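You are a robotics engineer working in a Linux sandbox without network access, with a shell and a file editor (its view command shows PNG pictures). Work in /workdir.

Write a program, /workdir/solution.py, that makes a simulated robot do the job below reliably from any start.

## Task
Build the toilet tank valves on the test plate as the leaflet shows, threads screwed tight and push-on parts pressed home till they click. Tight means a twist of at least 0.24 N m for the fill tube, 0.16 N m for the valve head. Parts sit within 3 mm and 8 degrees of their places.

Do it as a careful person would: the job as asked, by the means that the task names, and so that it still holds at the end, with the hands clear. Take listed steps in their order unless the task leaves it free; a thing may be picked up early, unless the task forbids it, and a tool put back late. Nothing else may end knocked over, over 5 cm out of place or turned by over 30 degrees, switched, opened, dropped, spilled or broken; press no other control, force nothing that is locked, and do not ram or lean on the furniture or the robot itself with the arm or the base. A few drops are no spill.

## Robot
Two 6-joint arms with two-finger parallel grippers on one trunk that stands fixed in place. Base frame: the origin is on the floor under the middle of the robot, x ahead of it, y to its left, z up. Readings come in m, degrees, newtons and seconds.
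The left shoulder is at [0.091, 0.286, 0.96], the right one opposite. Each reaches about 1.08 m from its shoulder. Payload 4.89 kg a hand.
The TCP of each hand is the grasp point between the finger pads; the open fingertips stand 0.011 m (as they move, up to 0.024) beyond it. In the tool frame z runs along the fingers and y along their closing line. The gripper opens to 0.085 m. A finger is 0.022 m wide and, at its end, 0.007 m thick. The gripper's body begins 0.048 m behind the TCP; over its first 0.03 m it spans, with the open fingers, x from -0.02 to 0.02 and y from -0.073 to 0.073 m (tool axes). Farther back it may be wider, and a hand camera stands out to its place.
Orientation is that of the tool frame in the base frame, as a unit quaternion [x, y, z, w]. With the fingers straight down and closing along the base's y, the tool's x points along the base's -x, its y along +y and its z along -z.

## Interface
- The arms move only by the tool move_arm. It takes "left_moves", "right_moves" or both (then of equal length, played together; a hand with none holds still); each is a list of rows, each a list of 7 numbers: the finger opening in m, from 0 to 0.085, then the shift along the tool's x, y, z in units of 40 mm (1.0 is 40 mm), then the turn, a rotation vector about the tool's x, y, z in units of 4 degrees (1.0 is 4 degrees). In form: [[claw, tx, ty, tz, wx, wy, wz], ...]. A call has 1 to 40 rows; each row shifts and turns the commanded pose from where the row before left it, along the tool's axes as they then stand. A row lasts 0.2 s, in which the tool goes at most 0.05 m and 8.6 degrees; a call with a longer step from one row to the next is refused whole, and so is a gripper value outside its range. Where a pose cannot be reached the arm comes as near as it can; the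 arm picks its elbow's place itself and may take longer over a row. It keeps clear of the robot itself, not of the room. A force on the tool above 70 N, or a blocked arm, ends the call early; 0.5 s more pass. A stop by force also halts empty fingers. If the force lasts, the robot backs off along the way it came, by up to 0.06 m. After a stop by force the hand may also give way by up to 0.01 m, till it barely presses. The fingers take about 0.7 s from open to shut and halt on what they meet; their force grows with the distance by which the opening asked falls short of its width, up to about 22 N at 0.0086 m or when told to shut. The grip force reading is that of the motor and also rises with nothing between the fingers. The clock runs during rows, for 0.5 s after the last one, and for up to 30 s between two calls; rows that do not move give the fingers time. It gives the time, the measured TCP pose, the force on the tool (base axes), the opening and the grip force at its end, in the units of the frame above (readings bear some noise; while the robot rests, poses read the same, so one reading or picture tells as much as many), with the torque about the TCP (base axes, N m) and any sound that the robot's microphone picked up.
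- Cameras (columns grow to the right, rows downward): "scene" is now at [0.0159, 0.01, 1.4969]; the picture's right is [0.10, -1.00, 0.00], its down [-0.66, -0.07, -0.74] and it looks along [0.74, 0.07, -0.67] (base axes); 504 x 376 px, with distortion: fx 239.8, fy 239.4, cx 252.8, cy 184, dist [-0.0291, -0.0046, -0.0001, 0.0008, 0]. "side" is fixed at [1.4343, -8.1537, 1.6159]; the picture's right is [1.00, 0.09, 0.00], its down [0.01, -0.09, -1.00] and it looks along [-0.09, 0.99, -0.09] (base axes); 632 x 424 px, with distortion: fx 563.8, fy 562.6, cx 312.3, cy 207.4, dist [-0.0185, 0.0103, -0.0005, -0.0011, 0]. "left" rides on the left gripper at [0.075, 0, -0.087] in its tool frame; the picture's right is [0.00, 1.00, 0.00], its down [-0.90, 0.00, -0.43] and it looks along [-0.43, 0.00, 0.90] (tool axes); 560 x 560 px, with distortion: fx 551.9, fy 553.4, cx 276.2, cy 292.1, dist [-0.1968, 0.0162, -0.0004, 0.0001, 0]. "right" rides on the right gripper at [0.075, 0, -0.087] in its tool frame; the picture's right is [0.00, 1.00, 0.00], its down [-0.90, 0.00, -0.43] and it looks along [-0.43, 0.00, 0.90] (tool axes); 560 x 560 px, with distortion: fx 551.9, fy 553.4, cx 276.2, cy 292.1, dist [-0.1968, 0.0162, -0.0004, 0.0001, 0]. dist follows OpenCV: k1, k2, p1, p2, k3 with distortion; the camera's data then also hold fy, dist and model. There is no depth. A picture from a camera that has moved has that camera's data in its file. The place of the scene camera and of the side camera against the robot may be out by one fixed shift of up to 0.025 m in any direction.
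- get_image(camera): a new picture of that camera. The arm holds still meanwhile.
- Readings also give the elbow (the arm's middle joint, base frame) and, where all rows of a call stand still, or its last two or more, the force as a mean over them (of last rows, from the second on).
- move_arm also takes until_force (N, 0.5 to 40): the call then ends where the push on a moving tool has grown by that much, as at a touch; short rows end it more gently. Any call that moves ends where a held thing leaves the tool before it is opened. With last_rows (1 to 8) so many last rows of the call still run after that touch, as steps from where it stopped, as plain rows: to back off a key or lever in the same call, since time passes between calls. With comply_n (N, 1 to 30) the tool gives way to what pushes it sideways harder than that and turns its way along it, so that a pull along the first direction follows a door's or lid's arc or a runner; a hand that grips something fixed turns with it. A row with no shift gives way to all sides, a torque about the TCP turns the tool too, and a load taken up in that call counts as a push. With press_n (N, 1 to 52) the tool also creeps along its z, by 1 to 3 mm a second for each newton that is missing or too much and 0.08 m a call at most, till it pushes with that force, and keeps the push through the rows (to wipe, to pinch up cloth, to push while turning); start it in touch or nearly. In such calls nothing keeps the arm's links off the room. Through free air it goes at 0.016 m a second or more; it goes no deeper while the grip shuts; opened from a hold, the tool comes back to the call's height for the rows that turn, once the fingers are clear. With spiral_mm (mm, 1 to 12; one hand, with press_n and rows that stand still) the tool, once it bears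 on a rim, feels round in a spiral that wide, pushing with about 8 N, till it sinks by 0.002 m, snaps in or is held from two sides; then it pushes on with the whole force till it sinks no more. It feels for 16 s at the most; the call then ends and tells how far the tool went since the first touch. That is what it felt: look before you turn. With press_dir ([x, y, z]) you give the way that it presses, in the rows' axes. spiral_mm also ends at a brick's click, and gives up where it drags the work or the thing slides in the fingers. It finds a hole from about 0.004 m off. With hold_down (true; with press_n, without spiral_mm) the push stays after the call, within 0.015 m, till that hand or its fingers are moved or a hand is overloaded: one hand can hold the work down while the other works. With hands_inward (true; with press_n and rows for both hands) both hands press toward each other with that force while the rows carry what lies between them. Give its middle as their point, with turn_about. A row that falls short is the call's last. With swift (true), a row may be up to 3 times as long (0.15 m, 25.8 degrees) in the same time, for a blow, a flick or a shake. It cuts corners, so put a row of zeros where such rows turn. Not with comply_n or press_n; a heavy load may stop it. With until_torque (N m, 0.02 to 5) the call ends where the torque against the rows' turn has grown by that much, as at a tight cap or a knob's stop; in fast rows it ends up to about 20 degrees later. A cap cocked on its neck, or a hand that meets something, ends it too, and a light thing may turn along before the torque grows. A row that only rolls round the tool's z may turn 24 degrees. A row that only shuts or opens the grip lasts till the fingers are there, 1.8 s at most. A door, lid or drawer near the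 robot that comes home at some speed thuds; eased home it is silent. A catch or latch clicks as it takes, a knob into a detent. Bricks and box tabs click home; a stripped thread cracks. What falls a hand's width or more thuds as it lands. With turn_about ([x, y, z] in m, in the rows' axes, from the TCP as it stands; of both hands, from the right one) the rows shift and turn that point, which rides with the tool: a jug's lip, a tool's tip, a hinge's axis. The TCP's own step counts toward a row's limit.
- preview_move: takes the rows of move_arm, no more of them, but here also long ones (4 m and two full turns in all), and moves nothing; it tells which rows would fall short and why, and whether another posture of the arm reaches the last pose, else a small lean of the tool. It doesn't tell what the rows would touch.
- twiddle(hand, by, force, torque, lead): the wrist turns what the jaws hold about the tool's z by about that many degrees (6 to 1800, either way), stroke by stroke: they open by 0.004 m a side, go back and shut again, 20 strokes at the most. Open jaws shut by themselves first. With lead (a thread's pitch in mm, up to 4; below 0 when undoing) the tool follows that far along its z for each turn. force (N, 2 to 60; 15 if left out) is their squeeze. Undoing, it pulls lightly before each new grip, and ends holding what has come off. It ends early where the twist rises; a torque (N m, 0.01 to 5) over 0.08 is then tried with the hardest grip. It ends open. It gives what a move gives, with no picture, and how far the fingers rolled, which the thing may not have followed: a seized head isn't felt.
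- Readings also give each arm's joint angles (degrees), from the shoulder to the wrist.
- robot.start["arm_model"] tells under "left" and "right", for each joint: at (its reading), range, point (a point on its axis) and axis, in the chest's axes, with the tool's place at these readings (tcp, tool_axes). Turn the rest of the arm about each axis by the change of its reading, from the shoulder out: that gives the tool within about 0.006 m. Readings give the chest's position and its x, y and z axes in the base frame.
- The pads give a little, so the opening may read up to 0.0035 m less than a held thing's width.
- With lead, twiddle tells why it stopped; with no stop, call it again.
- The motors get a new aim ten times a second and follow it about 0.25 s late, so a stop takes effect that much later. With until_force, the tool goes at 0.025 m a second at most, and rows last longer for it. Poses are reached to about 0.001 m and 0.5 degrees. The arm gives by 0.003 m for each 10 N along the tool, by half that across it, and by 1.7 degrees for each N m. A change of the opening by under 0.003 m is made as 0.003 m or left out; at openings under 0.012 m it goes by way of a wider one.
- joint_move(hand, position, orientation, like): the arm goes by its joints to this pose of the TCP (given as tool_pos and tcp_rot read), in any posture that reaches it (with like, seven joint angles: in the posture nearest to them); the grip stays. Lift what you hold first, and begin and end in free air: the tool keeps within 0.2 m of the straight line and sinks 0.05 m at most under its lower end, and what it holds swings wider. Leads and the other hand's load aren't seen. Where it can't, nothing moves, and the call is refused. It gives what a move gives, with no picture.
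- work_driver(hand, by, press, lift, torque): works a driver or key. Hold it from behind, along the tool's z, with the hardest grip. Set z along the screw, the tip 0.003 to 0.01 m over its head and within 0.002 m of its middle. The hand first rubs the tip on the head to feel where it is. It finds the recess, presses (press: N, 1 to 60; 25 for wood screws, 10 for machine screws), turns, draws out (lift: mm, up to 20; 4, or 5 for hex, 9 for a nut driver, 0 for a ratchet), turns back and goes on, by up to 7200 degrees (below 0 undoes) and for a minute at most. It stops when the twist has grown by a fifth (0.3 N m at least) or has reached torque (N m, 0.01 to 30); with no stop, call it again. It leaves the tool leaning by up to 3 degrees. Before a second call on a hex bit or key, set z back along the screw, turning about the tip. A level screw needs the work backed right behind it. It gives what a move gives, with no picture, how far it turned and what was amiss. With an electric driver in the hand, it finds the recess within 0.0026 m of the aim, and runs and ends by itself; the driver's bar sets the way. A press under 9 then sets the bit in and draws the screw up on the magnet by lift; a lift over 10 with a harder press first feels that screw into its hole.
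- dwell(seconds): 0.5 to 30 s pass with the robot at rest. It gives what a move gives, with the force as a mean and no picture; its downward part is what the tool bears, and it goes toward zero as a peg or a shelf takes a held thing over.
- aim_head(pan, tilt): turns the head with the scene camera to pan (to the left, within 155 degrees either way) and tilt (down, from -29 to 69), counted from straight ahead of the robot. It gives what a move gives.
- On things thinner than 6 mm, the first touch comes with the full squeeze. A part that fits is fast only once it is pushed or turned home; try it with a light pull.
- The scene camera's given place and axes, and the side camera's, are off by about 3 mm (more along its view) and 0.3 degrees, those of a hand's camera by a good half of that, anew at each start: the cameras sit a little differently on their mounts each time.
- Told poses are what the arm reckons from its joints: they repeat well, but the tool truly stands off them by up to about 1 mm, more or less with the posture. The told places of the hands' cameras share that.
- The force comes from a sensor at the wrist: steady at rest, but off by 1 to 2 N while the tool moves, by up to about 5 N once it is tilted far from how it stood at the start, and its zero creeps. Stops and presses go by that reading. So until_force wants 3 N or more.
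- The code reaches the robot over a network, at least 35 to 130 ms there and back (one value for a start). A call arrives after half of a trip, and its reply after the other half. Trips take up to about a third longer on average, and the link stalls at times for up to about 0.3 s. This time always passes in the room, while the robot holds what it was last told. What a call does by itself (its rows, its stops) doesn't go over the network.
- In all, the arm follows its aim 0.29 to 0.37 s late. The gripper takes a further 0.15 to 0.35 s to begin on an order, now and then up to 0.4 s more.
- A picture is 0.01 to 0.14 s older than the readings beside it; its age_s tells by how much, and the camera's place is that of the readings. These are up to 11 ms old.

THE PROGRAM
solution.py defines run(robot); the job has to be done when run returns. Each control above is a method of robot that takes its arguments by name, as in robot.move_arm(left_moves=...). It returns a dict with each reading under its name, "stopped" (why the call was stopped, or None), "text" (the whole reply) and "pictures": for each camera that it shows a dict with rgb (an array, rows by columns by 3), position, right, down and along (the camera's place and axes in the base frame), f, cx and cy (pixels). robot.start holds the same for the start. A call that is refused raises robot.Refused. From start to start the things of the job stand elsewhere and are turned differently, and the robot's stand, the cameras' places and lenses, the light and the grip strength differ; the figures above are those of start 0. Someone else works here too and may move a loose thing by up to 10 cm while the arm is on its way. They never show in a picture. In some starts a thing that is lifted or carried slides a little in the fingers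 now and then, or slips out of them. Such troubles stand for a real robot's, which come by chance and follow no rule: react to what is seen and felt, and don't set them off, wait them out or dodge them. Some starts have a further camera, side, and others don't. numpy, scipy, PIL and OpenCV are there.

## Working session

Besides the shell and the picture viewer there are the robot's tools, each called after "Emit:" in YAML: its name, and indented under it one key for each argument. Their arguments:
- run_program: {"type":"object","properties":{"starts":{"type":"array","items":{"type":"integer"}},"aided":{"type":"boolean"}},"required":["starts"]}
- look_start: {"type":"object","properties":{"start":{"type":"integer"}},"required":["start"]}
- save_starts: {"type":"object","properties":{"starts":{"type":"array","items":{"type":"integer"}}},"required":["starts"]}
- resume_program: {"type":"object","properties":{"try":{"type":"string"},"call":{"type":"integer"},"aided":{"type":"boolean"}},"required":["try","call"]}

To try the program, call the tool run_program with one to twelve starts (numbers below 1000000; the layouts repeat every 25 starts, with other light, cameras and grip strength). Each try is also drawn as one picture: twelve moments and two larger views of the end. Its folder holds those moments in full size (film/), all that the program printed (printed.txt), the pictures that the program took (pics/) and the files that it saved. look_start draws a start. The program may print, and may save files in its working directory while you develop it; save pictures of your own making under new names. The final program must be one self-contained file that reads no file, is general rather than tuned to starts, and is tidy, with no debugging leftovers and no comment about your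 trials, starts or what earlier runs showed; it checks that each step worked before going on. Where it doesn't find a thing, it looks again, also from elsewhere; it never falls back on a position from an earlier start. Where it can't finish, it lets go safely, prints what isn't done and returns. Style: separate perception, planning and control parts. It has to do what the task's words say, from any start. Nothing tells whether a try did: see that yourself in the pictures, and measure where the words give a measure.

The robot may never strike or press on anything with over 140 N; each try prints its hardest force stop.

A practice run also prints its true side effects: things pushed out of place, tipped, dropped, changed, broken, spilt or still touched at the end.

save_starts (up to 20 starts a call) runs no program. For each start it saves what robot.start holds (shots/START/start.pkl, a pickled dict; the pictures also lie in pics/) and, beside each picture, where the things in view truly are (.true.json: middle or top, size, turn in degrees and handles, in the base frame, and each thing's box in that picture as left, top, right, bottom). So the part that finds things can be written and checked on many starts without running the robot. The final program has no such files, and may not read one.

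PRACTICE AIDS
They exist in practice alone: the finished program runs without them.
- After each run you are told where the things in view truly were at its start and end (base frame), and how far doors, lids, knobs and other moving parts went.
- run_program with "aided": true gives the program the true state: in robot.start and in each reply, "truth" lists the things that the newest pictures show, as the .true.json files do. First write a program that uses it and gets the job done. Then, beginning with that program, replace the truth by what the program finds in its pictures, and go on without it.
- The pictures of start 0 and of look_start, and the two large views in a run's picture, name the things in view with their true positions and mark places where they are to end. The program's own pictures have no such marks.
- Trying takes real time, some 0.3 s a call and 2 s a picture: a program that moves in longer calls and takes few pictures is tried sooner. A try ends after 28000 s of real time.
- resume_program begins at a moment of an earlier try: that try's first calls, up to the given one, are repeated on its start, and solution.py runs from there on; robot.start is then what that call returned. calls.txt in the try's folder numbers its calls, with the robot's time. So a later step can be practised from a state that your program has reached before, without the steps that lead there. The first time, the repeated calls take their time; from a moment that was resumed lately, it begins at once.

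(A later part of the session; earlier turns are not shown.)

View /workdir/tmp/m.png

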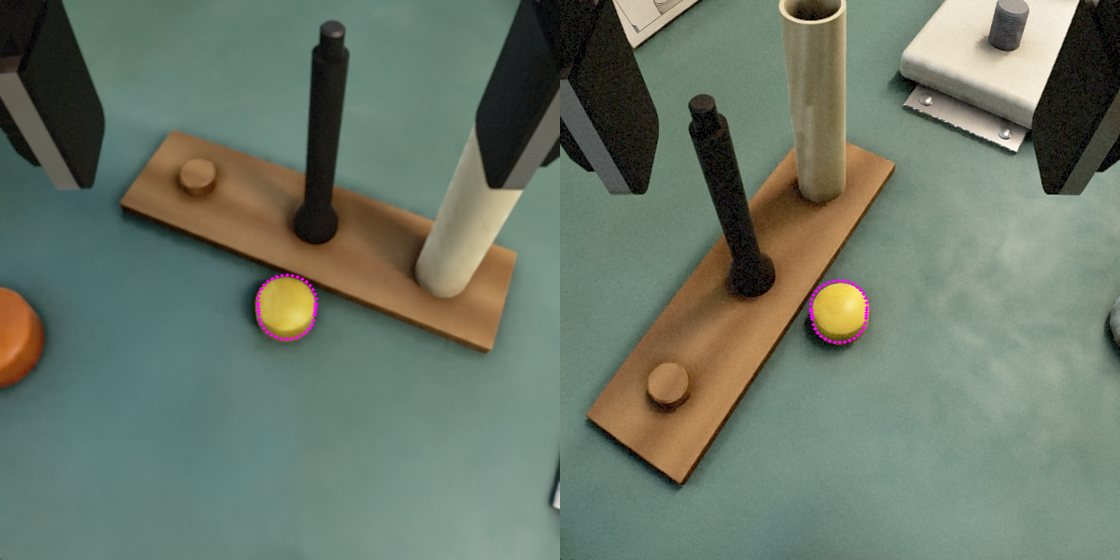

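```bash
cd /workdir; ls; ls src tools; wc -l src/*.py; md5sum solution.py tmp/final_v11.py
```

```text
__pycache__
pics
runs
shots
solution.py
src
start0
tmp
tools
src:
00_head.py
10_things.py
20_perception.py
30_planning.py
40_control.py
50_job.py

tools:
aided1.py
aided2.py
b36.sh
base.py
build.sh
cal.py
col.py
collect.py
cramp.py
dev.py
dry.py
ed.py
ends.py
exp.py
false3.py
fin.py
fl.py
geo.py
lib.py
mont.py
pick.py
plantest.py
pm.py
prof.py
scores.py
setsolid.py
slips.py
stage1.py
stage2.py
stage_drop.py
stage_flip.py
stage_toss.py
stats.py
sum.py
t1.py
t10.py
t11.py
t12.py
t2.py
t20.py
t21.py
t22.py
t23.py
t24.py
t25.py
t26.py
t27.py
t3.py
t30.py
t31.py
t32.py
t33.py
t34.py
t35.py
t36.py
t36s.py
t37.py
t38.py
t39.py
t4.py
t40.py
t41.py
t42.py
t43.py
t44.py
t45.py
t46.py
t47.py
t48.py
t49.py
t5.py
t50.py
t51.py
t52.py
t53.py
t54.py
t6.py
t7.py
t8.py
t9.py
tagm.py
trace.py
   122 src/00_head.py
   196 src/10_things.py
   693 src/20_perception.py
   568 src/30_planning.py
   113 src/40_control.py
   404 src/50_job.py
  2096 total
6f44a55d4439e36f518ac4427597e3dd  solution.py
6f44a55d4439e36f518ac4427597e3dd  tmp/final_v11.py
```

```bash
cd /workdir; cat src/00_head.py src/10_things.py
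```

```text
"""Builds the toilet tank valves on the test plate, in the order of the leaflet.

The file has five parts: the things (sizes of the parts and fixtures), perception
(finding them in the hand cameras' pictures), planning (grasps and paths), control
(moves and skills of a hand) and the job itself.
Lengths are in m, angles in degrees, places in the robot's base frame.
"""
import re
from collections import Counter
from contextlib import suppress
from dataclasses import dataclass, field
from functools import cached_property, lru_cache
from itertools import chain

import cv2
import numpy as np
from scipy.sparse import csgraph, csr_matrix
from scipy.spatial import KDTree
from scipy.spatial.transform import Rotation

UP = np.array([0.0, 0.0, 1.0])
SIDES = ("left", "right")


class Trouble(Exception):
    """A step did not go as planned; the message says how."""


class Missing(Trouble):
    """A part is nowhere to be seen."""


class OutOfReach(Trouble):
    """No hand can get to where it would have to be."""


def unit(v):
    return v / np.maximum(np.linalg.norm(v, axis=-1, keepdims=True), 1e-12)


def level(heading):
    """Horizontal unit vector(s) of a heading."""
    a = np.radians(heading)
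    return np.stack([np.cos(a), np.sin(a), np.zeros_like(a)], -1)


def tilted(tilt, step):
    """Unit vectors all round at a tilt from upright, about a step apart."""
    sine, cosine = np.sin(np.radians(tilt)), np.cos(np.radians(tilt))
    return level(np.linspace(0, 360, max(round(360 * sine / step), 1), endpoint=False)) * sine + UP * cosine


def heading_of(v):
    return np.degrees(np.arctan2(v[..., 1], v[..., 0]))


def rotation(vector):
    return Rotation.from_rotvec(vector).as_matrix()


def turn_between(a, b):
    """The smallest rotation that takes direction a to direction b."""
    normal = np.cross(a, b + (1e-9, 2e-9, 3e-9))
    return rotation(unit(normal) * np.arctan2(np.linalg.norm(normal), a @ b))


def angle_between(a, b):
    return float(np.degrees(np.arctan2(np.linalg.norm(np.cross(a, b)), a @ b)))


@dataclass
class Pose:
    """Where a round part is: the middle of its underside, and its axis."""
    base: np.ndarray
    axis: np.ndarray = field(default_factory=UP.copy)

    @property
    def way(self):
        return "upright" if self.axis[2] > 0.7 else "inverted" if self.axis[2] < -0.7 else "lying"

    def at(self, height):
        return self.base + height * self.axis

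    def matches(self, other, within):
        return np.linalg.norm(self.base - other.base) < within and angle_between(self.axis, other.axis) < 15

    def raised(self, by):
        return Pose(self.base + by * UP, self.axis)


@dataclass
class Frame:
    """A place with axes (the columns of a rotation matrix): a tool pose or a fixture."""
    origin: np.ndarray
    axes: np.ndarray

    def outer(self, points):
        return self.origin + np.asarray(points) @ self.axes.T

    def inner(self, points):
        return (np.asarray(points) - self.origin) @ self.axes

    def carry(self, pose):
        return Pose(self.outer(pose.base), self.axes @ pose.axis)

    def relate(self, pose):
        return Pose(self.inner(pose.base), pose.axis @ self.axes)

    def compose(self, other):
        return Frame(self.outer(other.origin), self.axes @ other.axes)

    def shifted(self, by):
        return Frame(self.origin + by, self.axes)

    def matches(self, other):
        return np.linalg.norm(self.origin - other.origin) < 0.04 and self.axes[:, 0] @ other.axes[:, 0] > 0.98


def fixture(origin, heading):
    return Frame(np.array(origin, float), rotation(np.radians(heading) * UP))


# ======================================================================================
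# The things
# ======================================================================================

class Solid:
    """A body of revolution: the corners (radius, height, in mm) of half its cross-section.

    They run from the underside outwards, up the outside and back over the top.
    `marks` are further circles that show on it.
    """

    def __init__(self, *corners, marks=()):
        self.corners = np.array(corners, float) / 1000
        self.marks = np.array(marks, float).reshape(-1, 2) / 1000
        self.radius, self.height = self.corners.max(0)
        self.reach = np.hypot(self.radius, self.height / 2)     # from its middle to its farthest point
        self.sides = np.roll(self.corners, -1, 0) - self.corners
        self.normals = unit(self.sides[:, ::-1] * (1, -1))
        self.sections = [(max(r, r + dr), h, h + dh) for (r, h), (dr, dh) in zip(self.corners, self.sides) if dh > 0]
        self.tops = [(r, h) for (r, h), (dr, dh) in zip(self.corners, self.sides) if dh == 0 and dr < -0.0045]

    def clearance(self, tilt):
        """How high its middle is over what it rests on, with its axis tilted that far from upright."""
        tilt = np.radians(tilt)
        return ((self.corners - (0, self.height / 2)) @ [np.sin(tilt), -np.cos(tilt)]).max(0)

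    def tilt(self, way):
        """The tilt of its axis as it rests in a way."""
        level_tilts = np.arange(82, 98, 0.25)
        return {"upright": 0.0, "inverted": 180.0, "lying": level_tilts[self.clearance(level_tilts).argmin()]}[way]

    def engulfs(self, points, depth):
        """Which points (in a frame at its base, z along its axis) lie that deep inside its outer walls."""
        out, up = np.hypot(points[:, 0], points[:, 1]), points[:, 2]
        return np.any([(out < radius - depth) & (up > max(low, depth)) & (up < min(high, self.height - depth))
                       for radius, low, high in self.sections], 0)


@dataclass(frozen=True, eq=False)
class Part:
    """A round part, and how it is fitted. Heights of the fit count from the plate's top."""
    name: str
    colour: str
    solid: Solid
    width: float            # diameter where the fingers take it
    band: tuple             # heights between which they take it
    station: str
    entry: float            # height of its underside where it first meets its seat
    home: float             # height of its underside when it is fitted
    sunk: float = 0.0       # how much of it is then out of the fingers' reach
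    leeway: float = 0.005   # if it stops higher than this over where it should, it has landed on a rim
    laid_out: str = "upright"   # how it rests at first
    perches: tuple = ()     # tilts at which it can also come to rest, on a chamfer
    soft: bool = False
    reversible: bool = False    # it is the same either way up
    racked: bool = False    # it waits on a peg of the rack
    clicks: bool = False    # it is pushed on till it clicks
    twist: float = 0.0      # torque (N m) to screw it tight with; 0 if it has no thread

    @property
    def height(self):
        return self.solid.height

    @property
    def radius(self):
        return self.solid.radius

    @property
    def slender(self):
        return self.height > 5 * self.radius

    def middle(self, pose):
        return pose.at(self.height / 2)

    def apart(self, pose, other):
        return np.linalg.norm(self.middle(pose) - self.middle(other))

    def surface(self, pose):
        """Points that outline it at a pose."""
        ring = level(np.arange(0.0, 360, 45)) @ turn_between(UP, pose.axis).T
        return np.concatenate([pose.at(height) + radius * ring for radius, low, high in self.solid.sections
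                               for height in np.linspace(low, high, 2 + int((high - low) / 0.025))])

    def top(self, pose):
        """How high it reaches at a pose."""
        return max(pose.base[2], pose.at(self.height)[2]) + self.radius * np.hypot(*pose.axis[:2])


GASKET = Part("shank gasket", "black",
              Solid((11.8, 0), (21, 0), (21, 7), (19.3, 9.3), (11.8, 9.3)),
              0.041, (0, 0.010), "fill", 0.030, 0.0, soft=True)
FILL_TUBE = Part("fill tube", "grey",
                 Solid((11, 0), (18, 0), (18, 12), (13.5, 12), (13.5, 123), (9.8, 123), (9.8, 135), (7, 135),
                       (7, 20), (11, 20)),
                 0.027, (0.075, 0.100), "fill", 0.030, 0.010, laid_out="lying", twist=0.36)
FLOAT = Part("float cup", "blue",
             Solid((14.1, 0), (27, 0), (28.9, 2), (28.9, 42.6), (26, 48), (14.1, 48)),
             0.056, (0.030, 0.036), "fill", 0.145, 0.022)
HEAD = Part("valve head", "white",
            Solid((11, 0), (22.3, 0), (22.3, 13.6), (19.9, 15), (19.9, 22.5), (19.2, 23.9), (13, 23.9), (13, 21),
                  (0, 21), (0, 12), (11, 12)),
            0.044, (0.001, 0.016), "fill", 0.145, 0.133, leeway=0.003, twist=0.25)
VALVE_SEAL = Part("valve seal", "green",
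                  Solid((0, 0), (11.8, 0), (11.8, 10.7), (8.7, 12), (0, 12)),
                  0.024, (0, 0.012), "fill", 0.159, 0.155, sunk=0.002, soft=True, reversible=True)
CAP = Part("valve cap", "orange",
           Solid((20, 0), (23.8, 0), (23.8, 16.5), (19, 21), (10, 23), (0, 23), (0, 18), (20, 18)),
           0.046, (0.001, 0.018), "fill", 0.167, 0.150, leeway=0.004, clicks=True)
FLUSH_SEAL = Part("flush seal", "red",
                  Solid((18.7, 0), (30, 0), (30, 8.5), (18.7, 8.5)),
                  0.058, (0, 0.010), "flush", 0.020, 0.006, sunk=0.0015, soft=True, reversible=True)
POST = Part("guide post", "black",
            Solid((5, 0), (11.8, 0), (11.8, 8.4), (6.6, 17), (6.6, 113.4), (4.1, 113.4), (4.1, 124.5), (0, 124.5),
                  (0, 12), (5, 12)),
            0.014, (0.075, 0.095), "flush", 0.020, 0.006, racked=True, clicks=True)
CANISTER = Part("flush canister", "white",
                Solid((7.5, 0), (27, 0), (28.2, 1), (28.2, 83), (26, 85.2), (7.5, 85.2),
                      marks=((28.4, 55.5), (28.4, 61))),
                0.055, (0.060, 0.070), "flush", 0.131, 0.016)
KNOB = Part("stop knob", "yellow",
            Solid((5, 0), (13.9, 0), (13.9, 14), (11.6, 16.4), (5, 18), (0, 18), (0, 12), (5, 12)),
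            0.028, (0.001, 0.014), "flush", 0.131, 0.119, perches=(131,), clicks=True)
OVERFLOW = Part("overflow tube", "cream",
                Solid((11.3, 0), (13.7, 0), (13.7, 120), (11.3, 120)),
                0.027, (0.085, 0.105), "overflow", 0.022, 0.006, reversible=True, racked=True, clicks=True)
LEAFLET_ORDER = (GASKET, FILL_TUBE, FLOAT, HEAD, VALVE_SEAL, CAP, FLUSH_SEAL, POST, CANISTER, KNOB, OVERFLOW)

# The plate's frame lies in the middle of its top; x points away from its labels, y towards "fill".
PLATE_HALF = (0.053, 0.143)
PLATE_HEIGHT = 0.026
FLANGE_HALF = (0.038, 0.162)
STATION_Y = {"fill": 0.095, "flush": -0.015, "overflow": -0.100}
STATION_SOLID = {"fill": Solid((0, 0), (10.9, 0), (10.9, 27.7), (0, 27.7)),
                 "flush": Solid((0, 0), (35.8, 0), (35.8, 8), (30.7, 8), (30.7, 6), (4.3, 6), (4.3, 18.8), (0, 18.8)),
                 "overflow": Solid((0, 0), (17.7, 0), (17.7, 5), (10.2, 5), (10.2, 19.6), (0, 19.6))}
# The bench that the plate is screwed to, in the plate's frame, and how far an arm may go beside it.
BENCH_X = (-0.25, 0.52)
REACH_X = 0.36              # no hand gets farther back on the bench
BENCH_Y = (-0.63, 0.60)     # where a part can stand, clear of the edges
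WALL_Y = 0.715
# The rack's frame lies under the guide post, on the bench; its pegs stand along y.
RACK_HALF = (0.030, 0.105)
RACK_HEIGHT = 0.008
PEG_Y = (-0.070, 0.0, 0.070)
PEG = Solid((0, 0), (11, 0), (11, 10), (0, 10))
# The leaflet's frame lies in the middle of its lower edge; it leans back along x.
LEAFLET_SIZE = (0.425, 0.300)
LEAFLET_LEAN = 23.0
# The hand, in the tool's frame.
PAD_HALF = 0.011            # half the width of a finger
CAMERA_AT = np.array([0.075, 0.0, -0.087])
CAMERA_PITCH = 25.5         # the hand camera looks this much towards the fingers
WIDEST = 0.085


def fingertip(opening):
    """How far the fingertips stand beyond the TCP; they swing on an arc as they open."""
    return np.sqrt(0.057 ** 2 - (opening / 2 - 0.0055) ** 2) - 0.0326


@dataclass
class World:
    """What is known of the bench."""
    plate: Frame
    rack: Frame = None
    leaflet: Frame = None
    poses: dict = field(default_factory=dict)       # part -> Pose, for all that are not in a hand
    fitted: list = field(default_factory=list)
    fallen: set = field(default_factory=set)        # parts that may have come to rest any way up
    calibrated: bool = False                        # till then the plate's frame is only a rough one
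    surveyed: bool = False                          # till then anything may stand on the bench

    @property
    def bench_z(self):
        return self.plate.origin[2] - PLATE_HEIGHT

    def station(self, name, height=0.0):
        return Pose(self.plate.outer([0, STATION_Y[name], height]))

    def place_of(self, part):
        return self.station(part.station, part.home)

    def beside_plate(self, points):
        """How far points lie outside the plate's outline; below 0 over it."""
        return (abs(self.plate.inner(points)[:, :2]) - PLATE_HALF).max(1)

    def on_seat(self, part, pose):
        """Whether a part at a pose is over its station."""
        return pose.way == "upright" and np.linalg.norm((pose.base - self.place_of(part).base)[:2]) < 0.008

    def entered(self, part, pose):
        """Whether a part at a pose has gone onto its seat, and does not just rest on the rim."""
        x, y, z = pose.base - self.station(part.station, part.entry).base
        return angle_between(pose.axis, UP) < 5 and np.hypot(x, y) < 0.003 and z < -0.002
```

```bash
cd /workdir; sed -n 1,360p src/20_perception.py
```

```text
# ======================================================================================
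# Perception
# ======================================================================================

# Ranges of hue (degrees), saturation and brightness; the last says whether the bench's teal is ruled out.
COLOURS = {"red": ((-10, 12), (0.45, 1), (0.10, 1), False),
           "orange": ((16, 50), (0.45, 1), (0.12, 1), False),
           "yellow": ((40, 64), (0.35, 1), (0.12, 1), False),
           "green": ((100, 135), (0.40, 1), (0.06, 1), False),
           "blue": ((208, 232), (0.35, 1), (0.08, 1), False),
           "cream": ((25, 75), (0.10, 0.50), (0.25, 1), False),
           "white": ((-180, 180), (0, 0.22), (0.42, 1), True),
           "grey": ((-180, 180), (0, 0.30), (0.12, 0.90), True),
           "black": ((-180, 180), (0, 1), (0, 0.55), True),
           "not teal": ((-180, 180), (0, 1), (0, 1), True)}
# Scores of a sighting (0 to 1), from which on ...
HUNCH = 0.20                # it is worth a closer look,
FAINT = 0.30                # it bears out that a part is still in its place,
SEEN = 0.42                 # it will do if no better one turns up,
GOOD = 0.52                 # it will do for a part that rests as expected,
CLEAR = 0.65                # it will do for any part,
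CERTAIN = 0.80              # there is no need to look for a better fit.
# How far a fit expects a part to be off sideways, in height, and in tilt (radians).
STANDING = (0.005, 1e-6, 1e-6)
LEANING = (0.005, 0.002, 0.05)
SEATED = (0.001, 0.004, 0.01)
ASKEW = (0.005, 0.008, 0.25)


@dataclass
class Sighting:
    pose: Pose
    score: float


class View:
    """A picture of a hand camera, with the fingers masked out.

    `mount` is the camera's true place in the frame of its told place.
    """

    def __init__(self, picture, tool, opening, mount=None):
        u, _, vt = np.linalg.svd(np.array([picture[key] for key in ("right", "down", "along")], float).T)
        self.told = Frame(np.array(picture["position"], float), u @ vt)
        self.focal = np.array([picture["f"], picture.get("fy", picture["f"])])
        self.centre = np.array([picture["cx"], picture["cy"]])
        self.distortion = np.array(picture.get("dist", np.zeros(5)), float)
        self.rgb = np.asarray(picture["rgb"])
        self.picture, self.tool, self.opening, self.mount = picture, tool, opening, mount
        self.camera = self.told if mount is None else self.told.compose(mount)
        self._reduced, self._tints = {}, {}

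    def reduced(self, distance):
        """This view with pixels of about a millimetre at a distance."""
        steps = max(round(2 * np.log2(0.0009 * self.focal[0] / distance)), 0)
        if steps and steps not in self._reduced:
            rgb = cv2.resize(self.rgb, None, fx=0.5 ** (steps / 2), fy=0.5 ** (steps / 2), interpolation=cv2.INTER_AREA)
            (f, fy), (cx, cy) = self.focal * 0.5 ** (steps / 2), (self.centre + 0.5) * 0.5 ** (steps / 2) - 0.5
            self._reduced[steps] = View(dict(self.picture, rgb=rgb, f=f, fy=fy, cx=cx, cy=cy),
                                        self.tool, self.opening, self.mount)
        return self._reduced.get(steps, self)

    def project(self, points, camera=None):
        """Pixels of points, as complex numbers; far off the picture for what the lens can't show."""
        local = (camera or self.camera).inner(points)
        depth = np.maximum(local[..., 2], 1e-4)
        x, y = local[..., 0] / depth, local[..., 1] / depth
        k1, k2, p1, p2, k3 = self.distortion
        rr = x * x + y * y
        stretch = 1 + rr * (k1 + rr * (k2 + rr * k3))
        u = (x * stretch + 2 * p1 * x * y + p2 * (rr + 2 * x * x)) * self.focal[0] + self.centre[0]
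        v = (y * stretch + 2 * p2 * x * y + p1 * (rr + 2 * y * y)) * self.focal[1] + self.centre[1]
        return np.where(rr < 1.2, u + 1j * v, -1e3)

    def read(self, image, pixels):
        """An image's values at the nearest pixels."""
        rows, columns = image.shape[:2]
        return image[np.clip(pixels.imag + 0.5, 0, rows - 1).astype(int),
                     np.clip(pixels.real + 0.5, 0, columns - 1).astype(int)]

    @cached_property
    def free(self):
        """Where neither the picture's border nor a finger is."""
        mask = np.zeros(self.rgb.shape[:2], np.uint8)
        mask[3:-3, 3:-3] = 1
        end = fingertip(self.opening)
        for sign in (-1, 1):
            for half, out, back in ((0.012, (-0.001, 0.009), (-0.001, 0.04)), (0.009, (0, 0.016), (0.004, 0.04)),
                                    (0.015, (0.004, 0.04), (0.027, 0.05)), (0.020, (0.004, 0.06), (0.04, 0.06))):
                x, y, z = np.meshgrid((-half, half), sign * (self.opening / 2 + np.linspace(*out, 4)),
                                      end - np.linspace(*back, 4))
                pixels = self.project(self.tool.outer(np.stack([x, y, z], -1).reshape(-1, 3)))
                corners = np.array([(p.real, p.imag) for p in pixels if p != -1e3], np.int32)
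                if len(corners):
                    cv2.fillConvexPoly(mask, cv2.convexHull(corners), 0)
        return mask.astype(bool)

    def sees(self, points):
        return self.read(self.free, self.project(points))

    @cached_property
    def rays(self):
        """Lines of sight through every third free pixel."""
        pixels = 3.0 * np.argwhere(self.free[::3, ::3])[:, None, ::-1]
        lens = np.array([[self.focal[0], 0, self.centre[0]], [0, self.focal[1], self.centre[1]], [0, 0, 1]])
        flat = cv2.undistortPoints(pixels, lens, self.distortion)[:, 0]
        return unit(np.pad(flat, ((0, 0), (0, 1)), constant_values=1) @ self.camera.axes.T)

    def ground(self, height):
        """The points at a height that the rays meet."""
        rays = self.rays[self.rays[:, 2] < -0.3]
        return self.camera.origin + rays * (height - self.camera.origin[2]) / rays[:, 2:]

    def tint(self, colour):
        """For each pixel, how well it matches a colour (0 to 1)."""
        if colour not in self._tints:
            rgb = cv2.blur(self.rgb.astype(np.float32), (3, 3)) / 255
            hue, saturation, brightness = cv2.split(cv2.cvtColor(rgb, cv2.COLOR_RGB2HSV))
            hues, saturations, brightnesses, not_teal = COLOURS[colour]
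            hue = (hue - np.mean(hues) + 180) % 360 + np.mean(hues) - 180
            match = np.float32(1)
            for image, (low, high), fade in ((hue, hues, 10), (saturation, saturations, 0.15),
                                             (brightness, brightnesses, 0.15)):
                match = match * np.clip(1 + np.minimum(image - low, high - image) / fade, 0, 1)
            if not_teal:
                teal = (rgb[..., 1] - rgb[..., 0]) / (rgb[..., 1] + 0.06)
                match = match * np.clip((0.17 - teal) / 0.08, 0, 1)
            if colour == "black":       # it looks grey only in full sun, so the darker the likelier
                match = match * np.interp(brightness, (0.14, 0.26), (1, 0.62))
            self._tints = {colour: match * self.free}
        return self._tints[colour]

    @cached_property
    def tones(self):
        """The smoothed picture on a nearly logarithmic scale, on which shade does not weaken edges."""
        return np.log(cv2.GaussianBlur(self.rgb.astype(np.float32), (0, 0), 1.0) + 24)

    @cached_property
    def edges(self):
        """For each pixel the direction across the nearest edge, doubled, and up to 1 long."""
        across, down = (cv2.Sobel(self.tones, -1, *order, scale=1 / 8) for order in ((1, 0), (0, 1)))
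        cosine, sine, power = (cv2.GaussianBlur(image.sum(-1), (0, 0), 1.3) for image in
                               (across ** 2 - down ** 2, 2 * across * down, across ** 2 + down ** 2))
        return (cosine + 1j * sine) / (power + 0.03 ** 2) * self.free

    @cached_property
    def printed(self):
        """For each pixel, how much it looks like paper with thin dark lines on it (0 to 1)."""
        ink = cv2.morphologyEx(self.tones.mean(-1), cv2.MORPH_BLACKHAT, np.ones((5, 5)))
        paper = cv2.morphologyEx(self.tint("not teal"), cv2.MORPH_OPEN, np.ones((5, 5)))
        return np.clip(cv2.blur(np.clip(ink / 0.1, 0, 1) * paper, (17, 17)) / 0.1, 0, 1) * paper

    def nearest_edges(self, pixels, normals, reach):
        """How far along its normal each pixel lies from the likeliest edge, and how clear that is (0 to 1)."""
        steps = np.arange(-np.ceil(2 * reach) - 3, np.ceil(2 * reach) + 4) / 2
        spots = pixels[:, None] + normals[:, None] * steps
        tones = sum(cv2.remap(self.tones, (spots + aside * normals[:, None]).real.astype(np.float32),
                              (spots + aside * normals[:, None]).imag.astype(np.float32), cv2.INTER_LINEAR)
                    for aside in (-1.5j, 0, 1.5j)) / 3
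        slope = np.linalg.norm(tones[:, 2:] - tones[:, :-2], axis=-1)
        slope = (slope[:, :-2] + 2 * slope[:, 1:-1] + slope[:, 2:]) / 4
        before, here, after, steps = slope[:, :-2], slope[:, 1:-1], slope[:, 2:], steps[3:-3]
        agreement = (self.read(self.edges, spots[:, 3:-3]) * np.conj(normals[:, None]) ** 2).real
        clarity = np.clip(1.5 * agreement, 0, 1) * (here > before) * (here >= after)
        pick = (np.arange(len(pixels)), (clarity * np.sqrt(here) * np.exp(-(steps / reach) ** 2)).argmax(1))
        bend = np.minimum(before[pick] + after[pick] - 2 * here[pick], -1e-9)
        return steps[pick[1]] + np.clip((before[pick] - after[pick]) / (4 * bend), -0.5, 0.5), clarity[pick]


@lru_cache(maxsize=None)
def cross_section(solid):
    """The inside of a solid, by height and radius in tenths of a millimetre."""
    image = np.zeros((int(solid.height * 1e4) + 5, int(solid.radius * 1e4) + 5), np.uint8)
    cv2.fillPoly(image, [np.round(solid.corners * 1e4).astype(np.int32) + (0, 2)], 1)
    return cv2.erode(image, np.ones((5, 5), np.uint8)).astype(bool)


def hidden(solid, points, eye):
    """Which points the solid hides from an eye, all in a frame at its base with z along its axis."""
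    rays = unit(eye - points)
    span = np.minimum(2.1 * solid.radius / np.maximum(np.hypot(rays[:, 0], rays[:, 1]), 1e-6),
                      solid.height / np.maximum(abs(rays[:, 2]), 1e-6))
    middle = np.maximum(((solid.height / 2 * UP - points) * rays).sum(-1) - span, 0)
    way = points[:, None] + rays[:, None] * (middle[:, None] + span[:, None] * np.linspace(0, 1.42, 40) ** 2)[..., None]
    image = cross_section(solid)
    rows = np.clip(way[..., 2] * 1e4 + 2.5, 0, image.shape[0] - 1).astype(int)
    columns = np.minimum(np.hypot(way[..., 0], way[..., 1]) * 1e4 + 0.5, image.shape[1] - 1).astype(int)
    return image[rows, columns].any(1)


def outline(solid, out, up):
    """The edges that an eye at (out, 0, up) sees on a solid: points, their tangents, and points of its skin."""
    points, tangents, skin = [], [], []
    circles = list(zip(solid.corners, np.roll(solid.normals, 1, 0), solid.normals))
    for (r, h), first, second in circles + [(mark, None, None) for mark in solid.marks]:
        spokes = level(np.linspace(0, 360, int(r / 0.0004), endpoint=False))
        sight = np.stack([out * spokes[:, 0] - r, np.full(len(spokes), up - h)], -1)
        if first is None:
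            shown = sight[:, 0] > 0.2 * out
        else:
            bend = first[0] * second[1] - first[1] * second[0]
            shown = (bend > 0) & (((sight @ first > 0) != (sight @ second > 0)) | (sight @ first > 0) & (bend > 0.9))
        points.append(r * spokes[shown] + h * UP)
        tangents.append(np.cross(UP, spokes[shown]))
    for (r, h), side, (outward, upward) in zip(solid.corners, solid.sides, solid.normals):
        length = np.linalg.norm(side)
        count = int(length / 0.003)
        rings = np.array([r, h]) + side * (np.arange(count)[:, None] + 0.5) / max(count, 1)
        grazing = (outward * r - upward * (up - h)) / max(outward * out, 1e-9)
        if outward > 0 and abs(grazing) < 1:
            for spoke in level(np.degrees(np.arccos(grazing)) * np.array([-1, 1])):
                points.append(rings[:, :1] * spoke + rings[:, 1:] * UP)
                tangents.append(np.tile((side[0] * spoke + side[1] * UP) / length, (len(rings), 1)))
        for radius, height in rings[len(rings) % 3 // 2::3] if outward >= 0 else ():
            spokes = level(np.linspace(0, 360, 1 + int(radius / 0.001), endpoint=False))
            facing = outward * (out * spokes[:, 0] - radius) + upward * (up - height)
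            skin.append(radius * spokes[facing > 0.3 * np.hypot(out, up - height)] + height * UP)
    points, tangents, skin = (np.concatenate(rows) for rows in (points, tangents, skin))
    eye = np.array([out, 0.0, up])
    shown = ~hidden(solid, points, eye)
    return points[shown], tangents[shown], skin[~hidden(solid, skin, eye)]


def facing_axes(axes, towards):
    """Frames' axes with z along the given ones and x pointing as nearly as can be in a direction."""
    y = unit(np.cross(axes, towards + (1e-7, 2e-7, 0)))
    return np.stack([np.cross(y, axes), y, axes], -1)


def seen_outline(view, solid, pose, camera=None):
    """The outline of a solid at a pose in a view, in the base frame."""
    eye = (camera or view.camera).origin
    frame = Frame(pose.base, facing_axes(pose.axis, eye - pose.base))
    points, tangents, skin = outline(solid, *frame.inner(eye)[::2])
    return frame.outer(points), tangents @ frame.axes.T, frame.outer(skin)


def align(scene, spread, reaches=(0.003, 0.002, 0.001, 0.0006, 0.0006), cover=()):
    """Fits outlines to pictures; gives the best parameters and the share of the outlines that then lie on edges.

    scene(parameters) lists (view, camera, solid, pose). The parameters start at 0 and are expected within
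    `spread` of it. Edges are sought within `reaches`, a step each. `cover` lists (solid, pose) in the way.
    """
    spread = np.asarray(spread, float)
    values, support = np.zeros(len(spread)), 0.0
    for reach in reaches:
        nudged = [scene(values + 1e-3 * spread * (np.arange(len(spread)) == i)) for i in range(len(spread))]
        slopes, misses, weights, hits, directions = [], [], [], [], []
        for k, (view, camera, solid, pose) in enumerate(scene(values)):
            points, tangents, _ = seen_outline(view, solid, pose, camera)
            pixels = view.project(points, camera)
            shown = view.read(view.free, pixels) & ~covered(points, camera.origin, cover)
            if shown.sum() < 6:
                continue
            points, pixels = points[shown], pixels[shown]
            along = view.project(points + 1e-4 * tangents[shown], camera) - pixels
            normals = 1j * along / np.maximum(abs(along), 1e-9)
            scale = view.focal[0] / np.linalg.norm(pose.at(solid.height / 2) - camera.origin)
            miss, clarity = view.nearest_edges(pixels, normals, max(reach * scale, 1.5))
            moved = []
            for _, other_camera, _, other in (items[k] for items in nudged):
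                shifted = other.base + (points - pose.base) @ turn_between(pose.axis, other.axis).T
                moved.append(((view.project(shifted, other_camera) - pixels) * np.conj(normals)).real / 1e-3)
            slopes.append(np.array(moved).T / scale)
            misses.append(miss / scale)
            weights.append(clarity)
            hits.append(clarity * (abs(miss) < max(0.0006 * scale, 1.3)))
            directions.append(normals)
        if not slopes:
            return values, 0.0
        slopes, misses, weights = (np.concatenate(rows) for rows in (slopes, misses, weights))
        support = np.average(np.concatenate(hits), weights=np.concatenate([rarity(rows) for rows in directions]))
        step = np.zeros(len(spread))
        for tolerance in (reach, reach / 2, reach / 3, reach / 3):
            trust = weights / (1 + ((misses - slopes @ step) / tolerance) ** 2) / 0.0012 ** 2
            step = np.linalg.solve(slopes.T @ (slopes * trust[:, None]) + np.eye(len(spread)),
                                   slopes.T @ (trust * misses) - values / spread)
        values = values + step * spread
    return values, support


def rarity(normals):
    """Weights that count the edges of a crowded direction for less, so that one straight line proves little."""
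    spokes = np.exp(1j * np.radians(np.arange(0, 180, 10)))
    likeness = (normals[:, None] * np.conj(spokes)).real ** 16
    return ((likeness @ likeness.mean(0)) / likeness.sum(1) + 1e-6) ** -0.5


def covered(points, eye, cover):
    """Which points lie behind any of the (solid, pose) in `cover`."""
    behind, rays = np.zeros(len(points), bool), unit(points - eye)
    for solid, pose in cover:
        near = np.linalg.norm(np.cross(rays, pose.at(solid.height / 2) - eye), axis=1) < solid.reach
        if near.any():
            frame = Frame(pose.base, facing_axes(pose.axis, eye - pose.base))
            behind[near] |= hidden(solid, frame.inner(points[near]), frame.inner(eye))
    return behind


@lru_cache(maxsize=None)
def template(solid, angle, distance):
    """The outline of a solid from a rounded angle off its axis (tens of degrees) and distance (log scale)."""
    angle, distance = np.radians(np.clip(10 * angle, 3, 177)), np.exp(distance / 2)
    return outline(solid, distance * np.sin(angle), solid.height / 2 + distance * np.cos(angle))


def rate(view, solid, colour, middles, axes, edge_count, skin_count):
    """Rough scores for many poses of a solid at once, from that many points of its edges and of its skin."""
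    def some(rows, count):
        return rows[((np.arange(count) + 0.5) * len(rows) / count).astype(int)]

    sights = view.camera.origin - middles
    frames, distances = facing_axes(axes, sights), np.linalg.norm(sights, axis=1)
    angles = np.degrees(np.arccos(np.clip((sights * axes).sum(1) / distances, -1, 1)))
    keys = np.round(angles / 10) + 1j * np.round(2 * np.log(distances))
    scores = np.ones(len(middles))
    for key in np.unique(keys):
        points, tangents, skin = template(solid, key.real, key.imag)
        like = keys == key

        def pixels(local):
            return view.project(middles[like, None] + (local - solid.height / 2 * UP) @ frames[like].swapaxes(1, 2))

        if edge_count:
            at = pixels(some(points, edge_count))
            along = pixels(some(points + 1e-4 * tangents, edge_count)) - at
            scores[like] *= -(view.read(view.edges, at) * np.conj(along) / (along + 1e-12)).real.mean(1)
        if colour is not None and len(skin):
            scores[like] *= view.read(view.tint(colour), pixels(some(skin, skin_count))).mean(1)
    return scores


def likeliest(view, solid, colour, middles, axes, count):
    """The best few of many poses, each well apart from the others; the field is narrowed in rounds."""
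    for edge_count, skin_count, keep in ((0, 3, 1.0), (8, 3, 3000), (60, 20, 3000)):
        scores = np.concatenate([rate(view, solid, colour, middles[i:i + 50000], axes[i:i + 50000], edge_count,
                                      skin_count) for i in range(0, len(middles) + 1, 50000)])
        order = np.argsort(-scores)[:keep] if edge_count else np.flatnonzero(scores > 0.4)
        middles, axes, scores = middles[order], axes[order], scores[order]
    found = []
    while len(found) < count and len(scores) and scores[0] > 0.12:
        found.append(Sighting(Pose(middles[0] - solid.height / 2 * axes[0], axes[0]), scores[0]))
        apart = (np.linalg.norm(middles - middles[0], axis=1) > 0.012) | (axes @ axes[0] < 0.9)
        middles, axes, scores = middles[apart], axes[apart], scores[apart]
    return found


def refine(part, pose, views, cover=(), freedom=None):
    """A part's pose, fitted to views, with its score; by default the part rests on what it stands or lies on."""
    sideways, vertical, tilt = freedom or (STANDING if abs(pose.axis[2]) > 0.999 else LEANING)
    middle, hinges = part.middle(pose), facing_axes(pose.axis, UP)[:, :2]

    def posed(values):
        axis = rotation(hinges @ values[3:]) @ pose.axis
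        return Pose(middle + values[:3] - part.height / 2 * axis, axis)

    values, support = align(lambda values: [(view, view.camera, part.solid, posed(values)) for view in views],
                            (sideways, sideways, vertical, tilt, tilt), cover=cover)
    return Sighting(posed(values), support * coloured(part, posed(values), views, cover))
```

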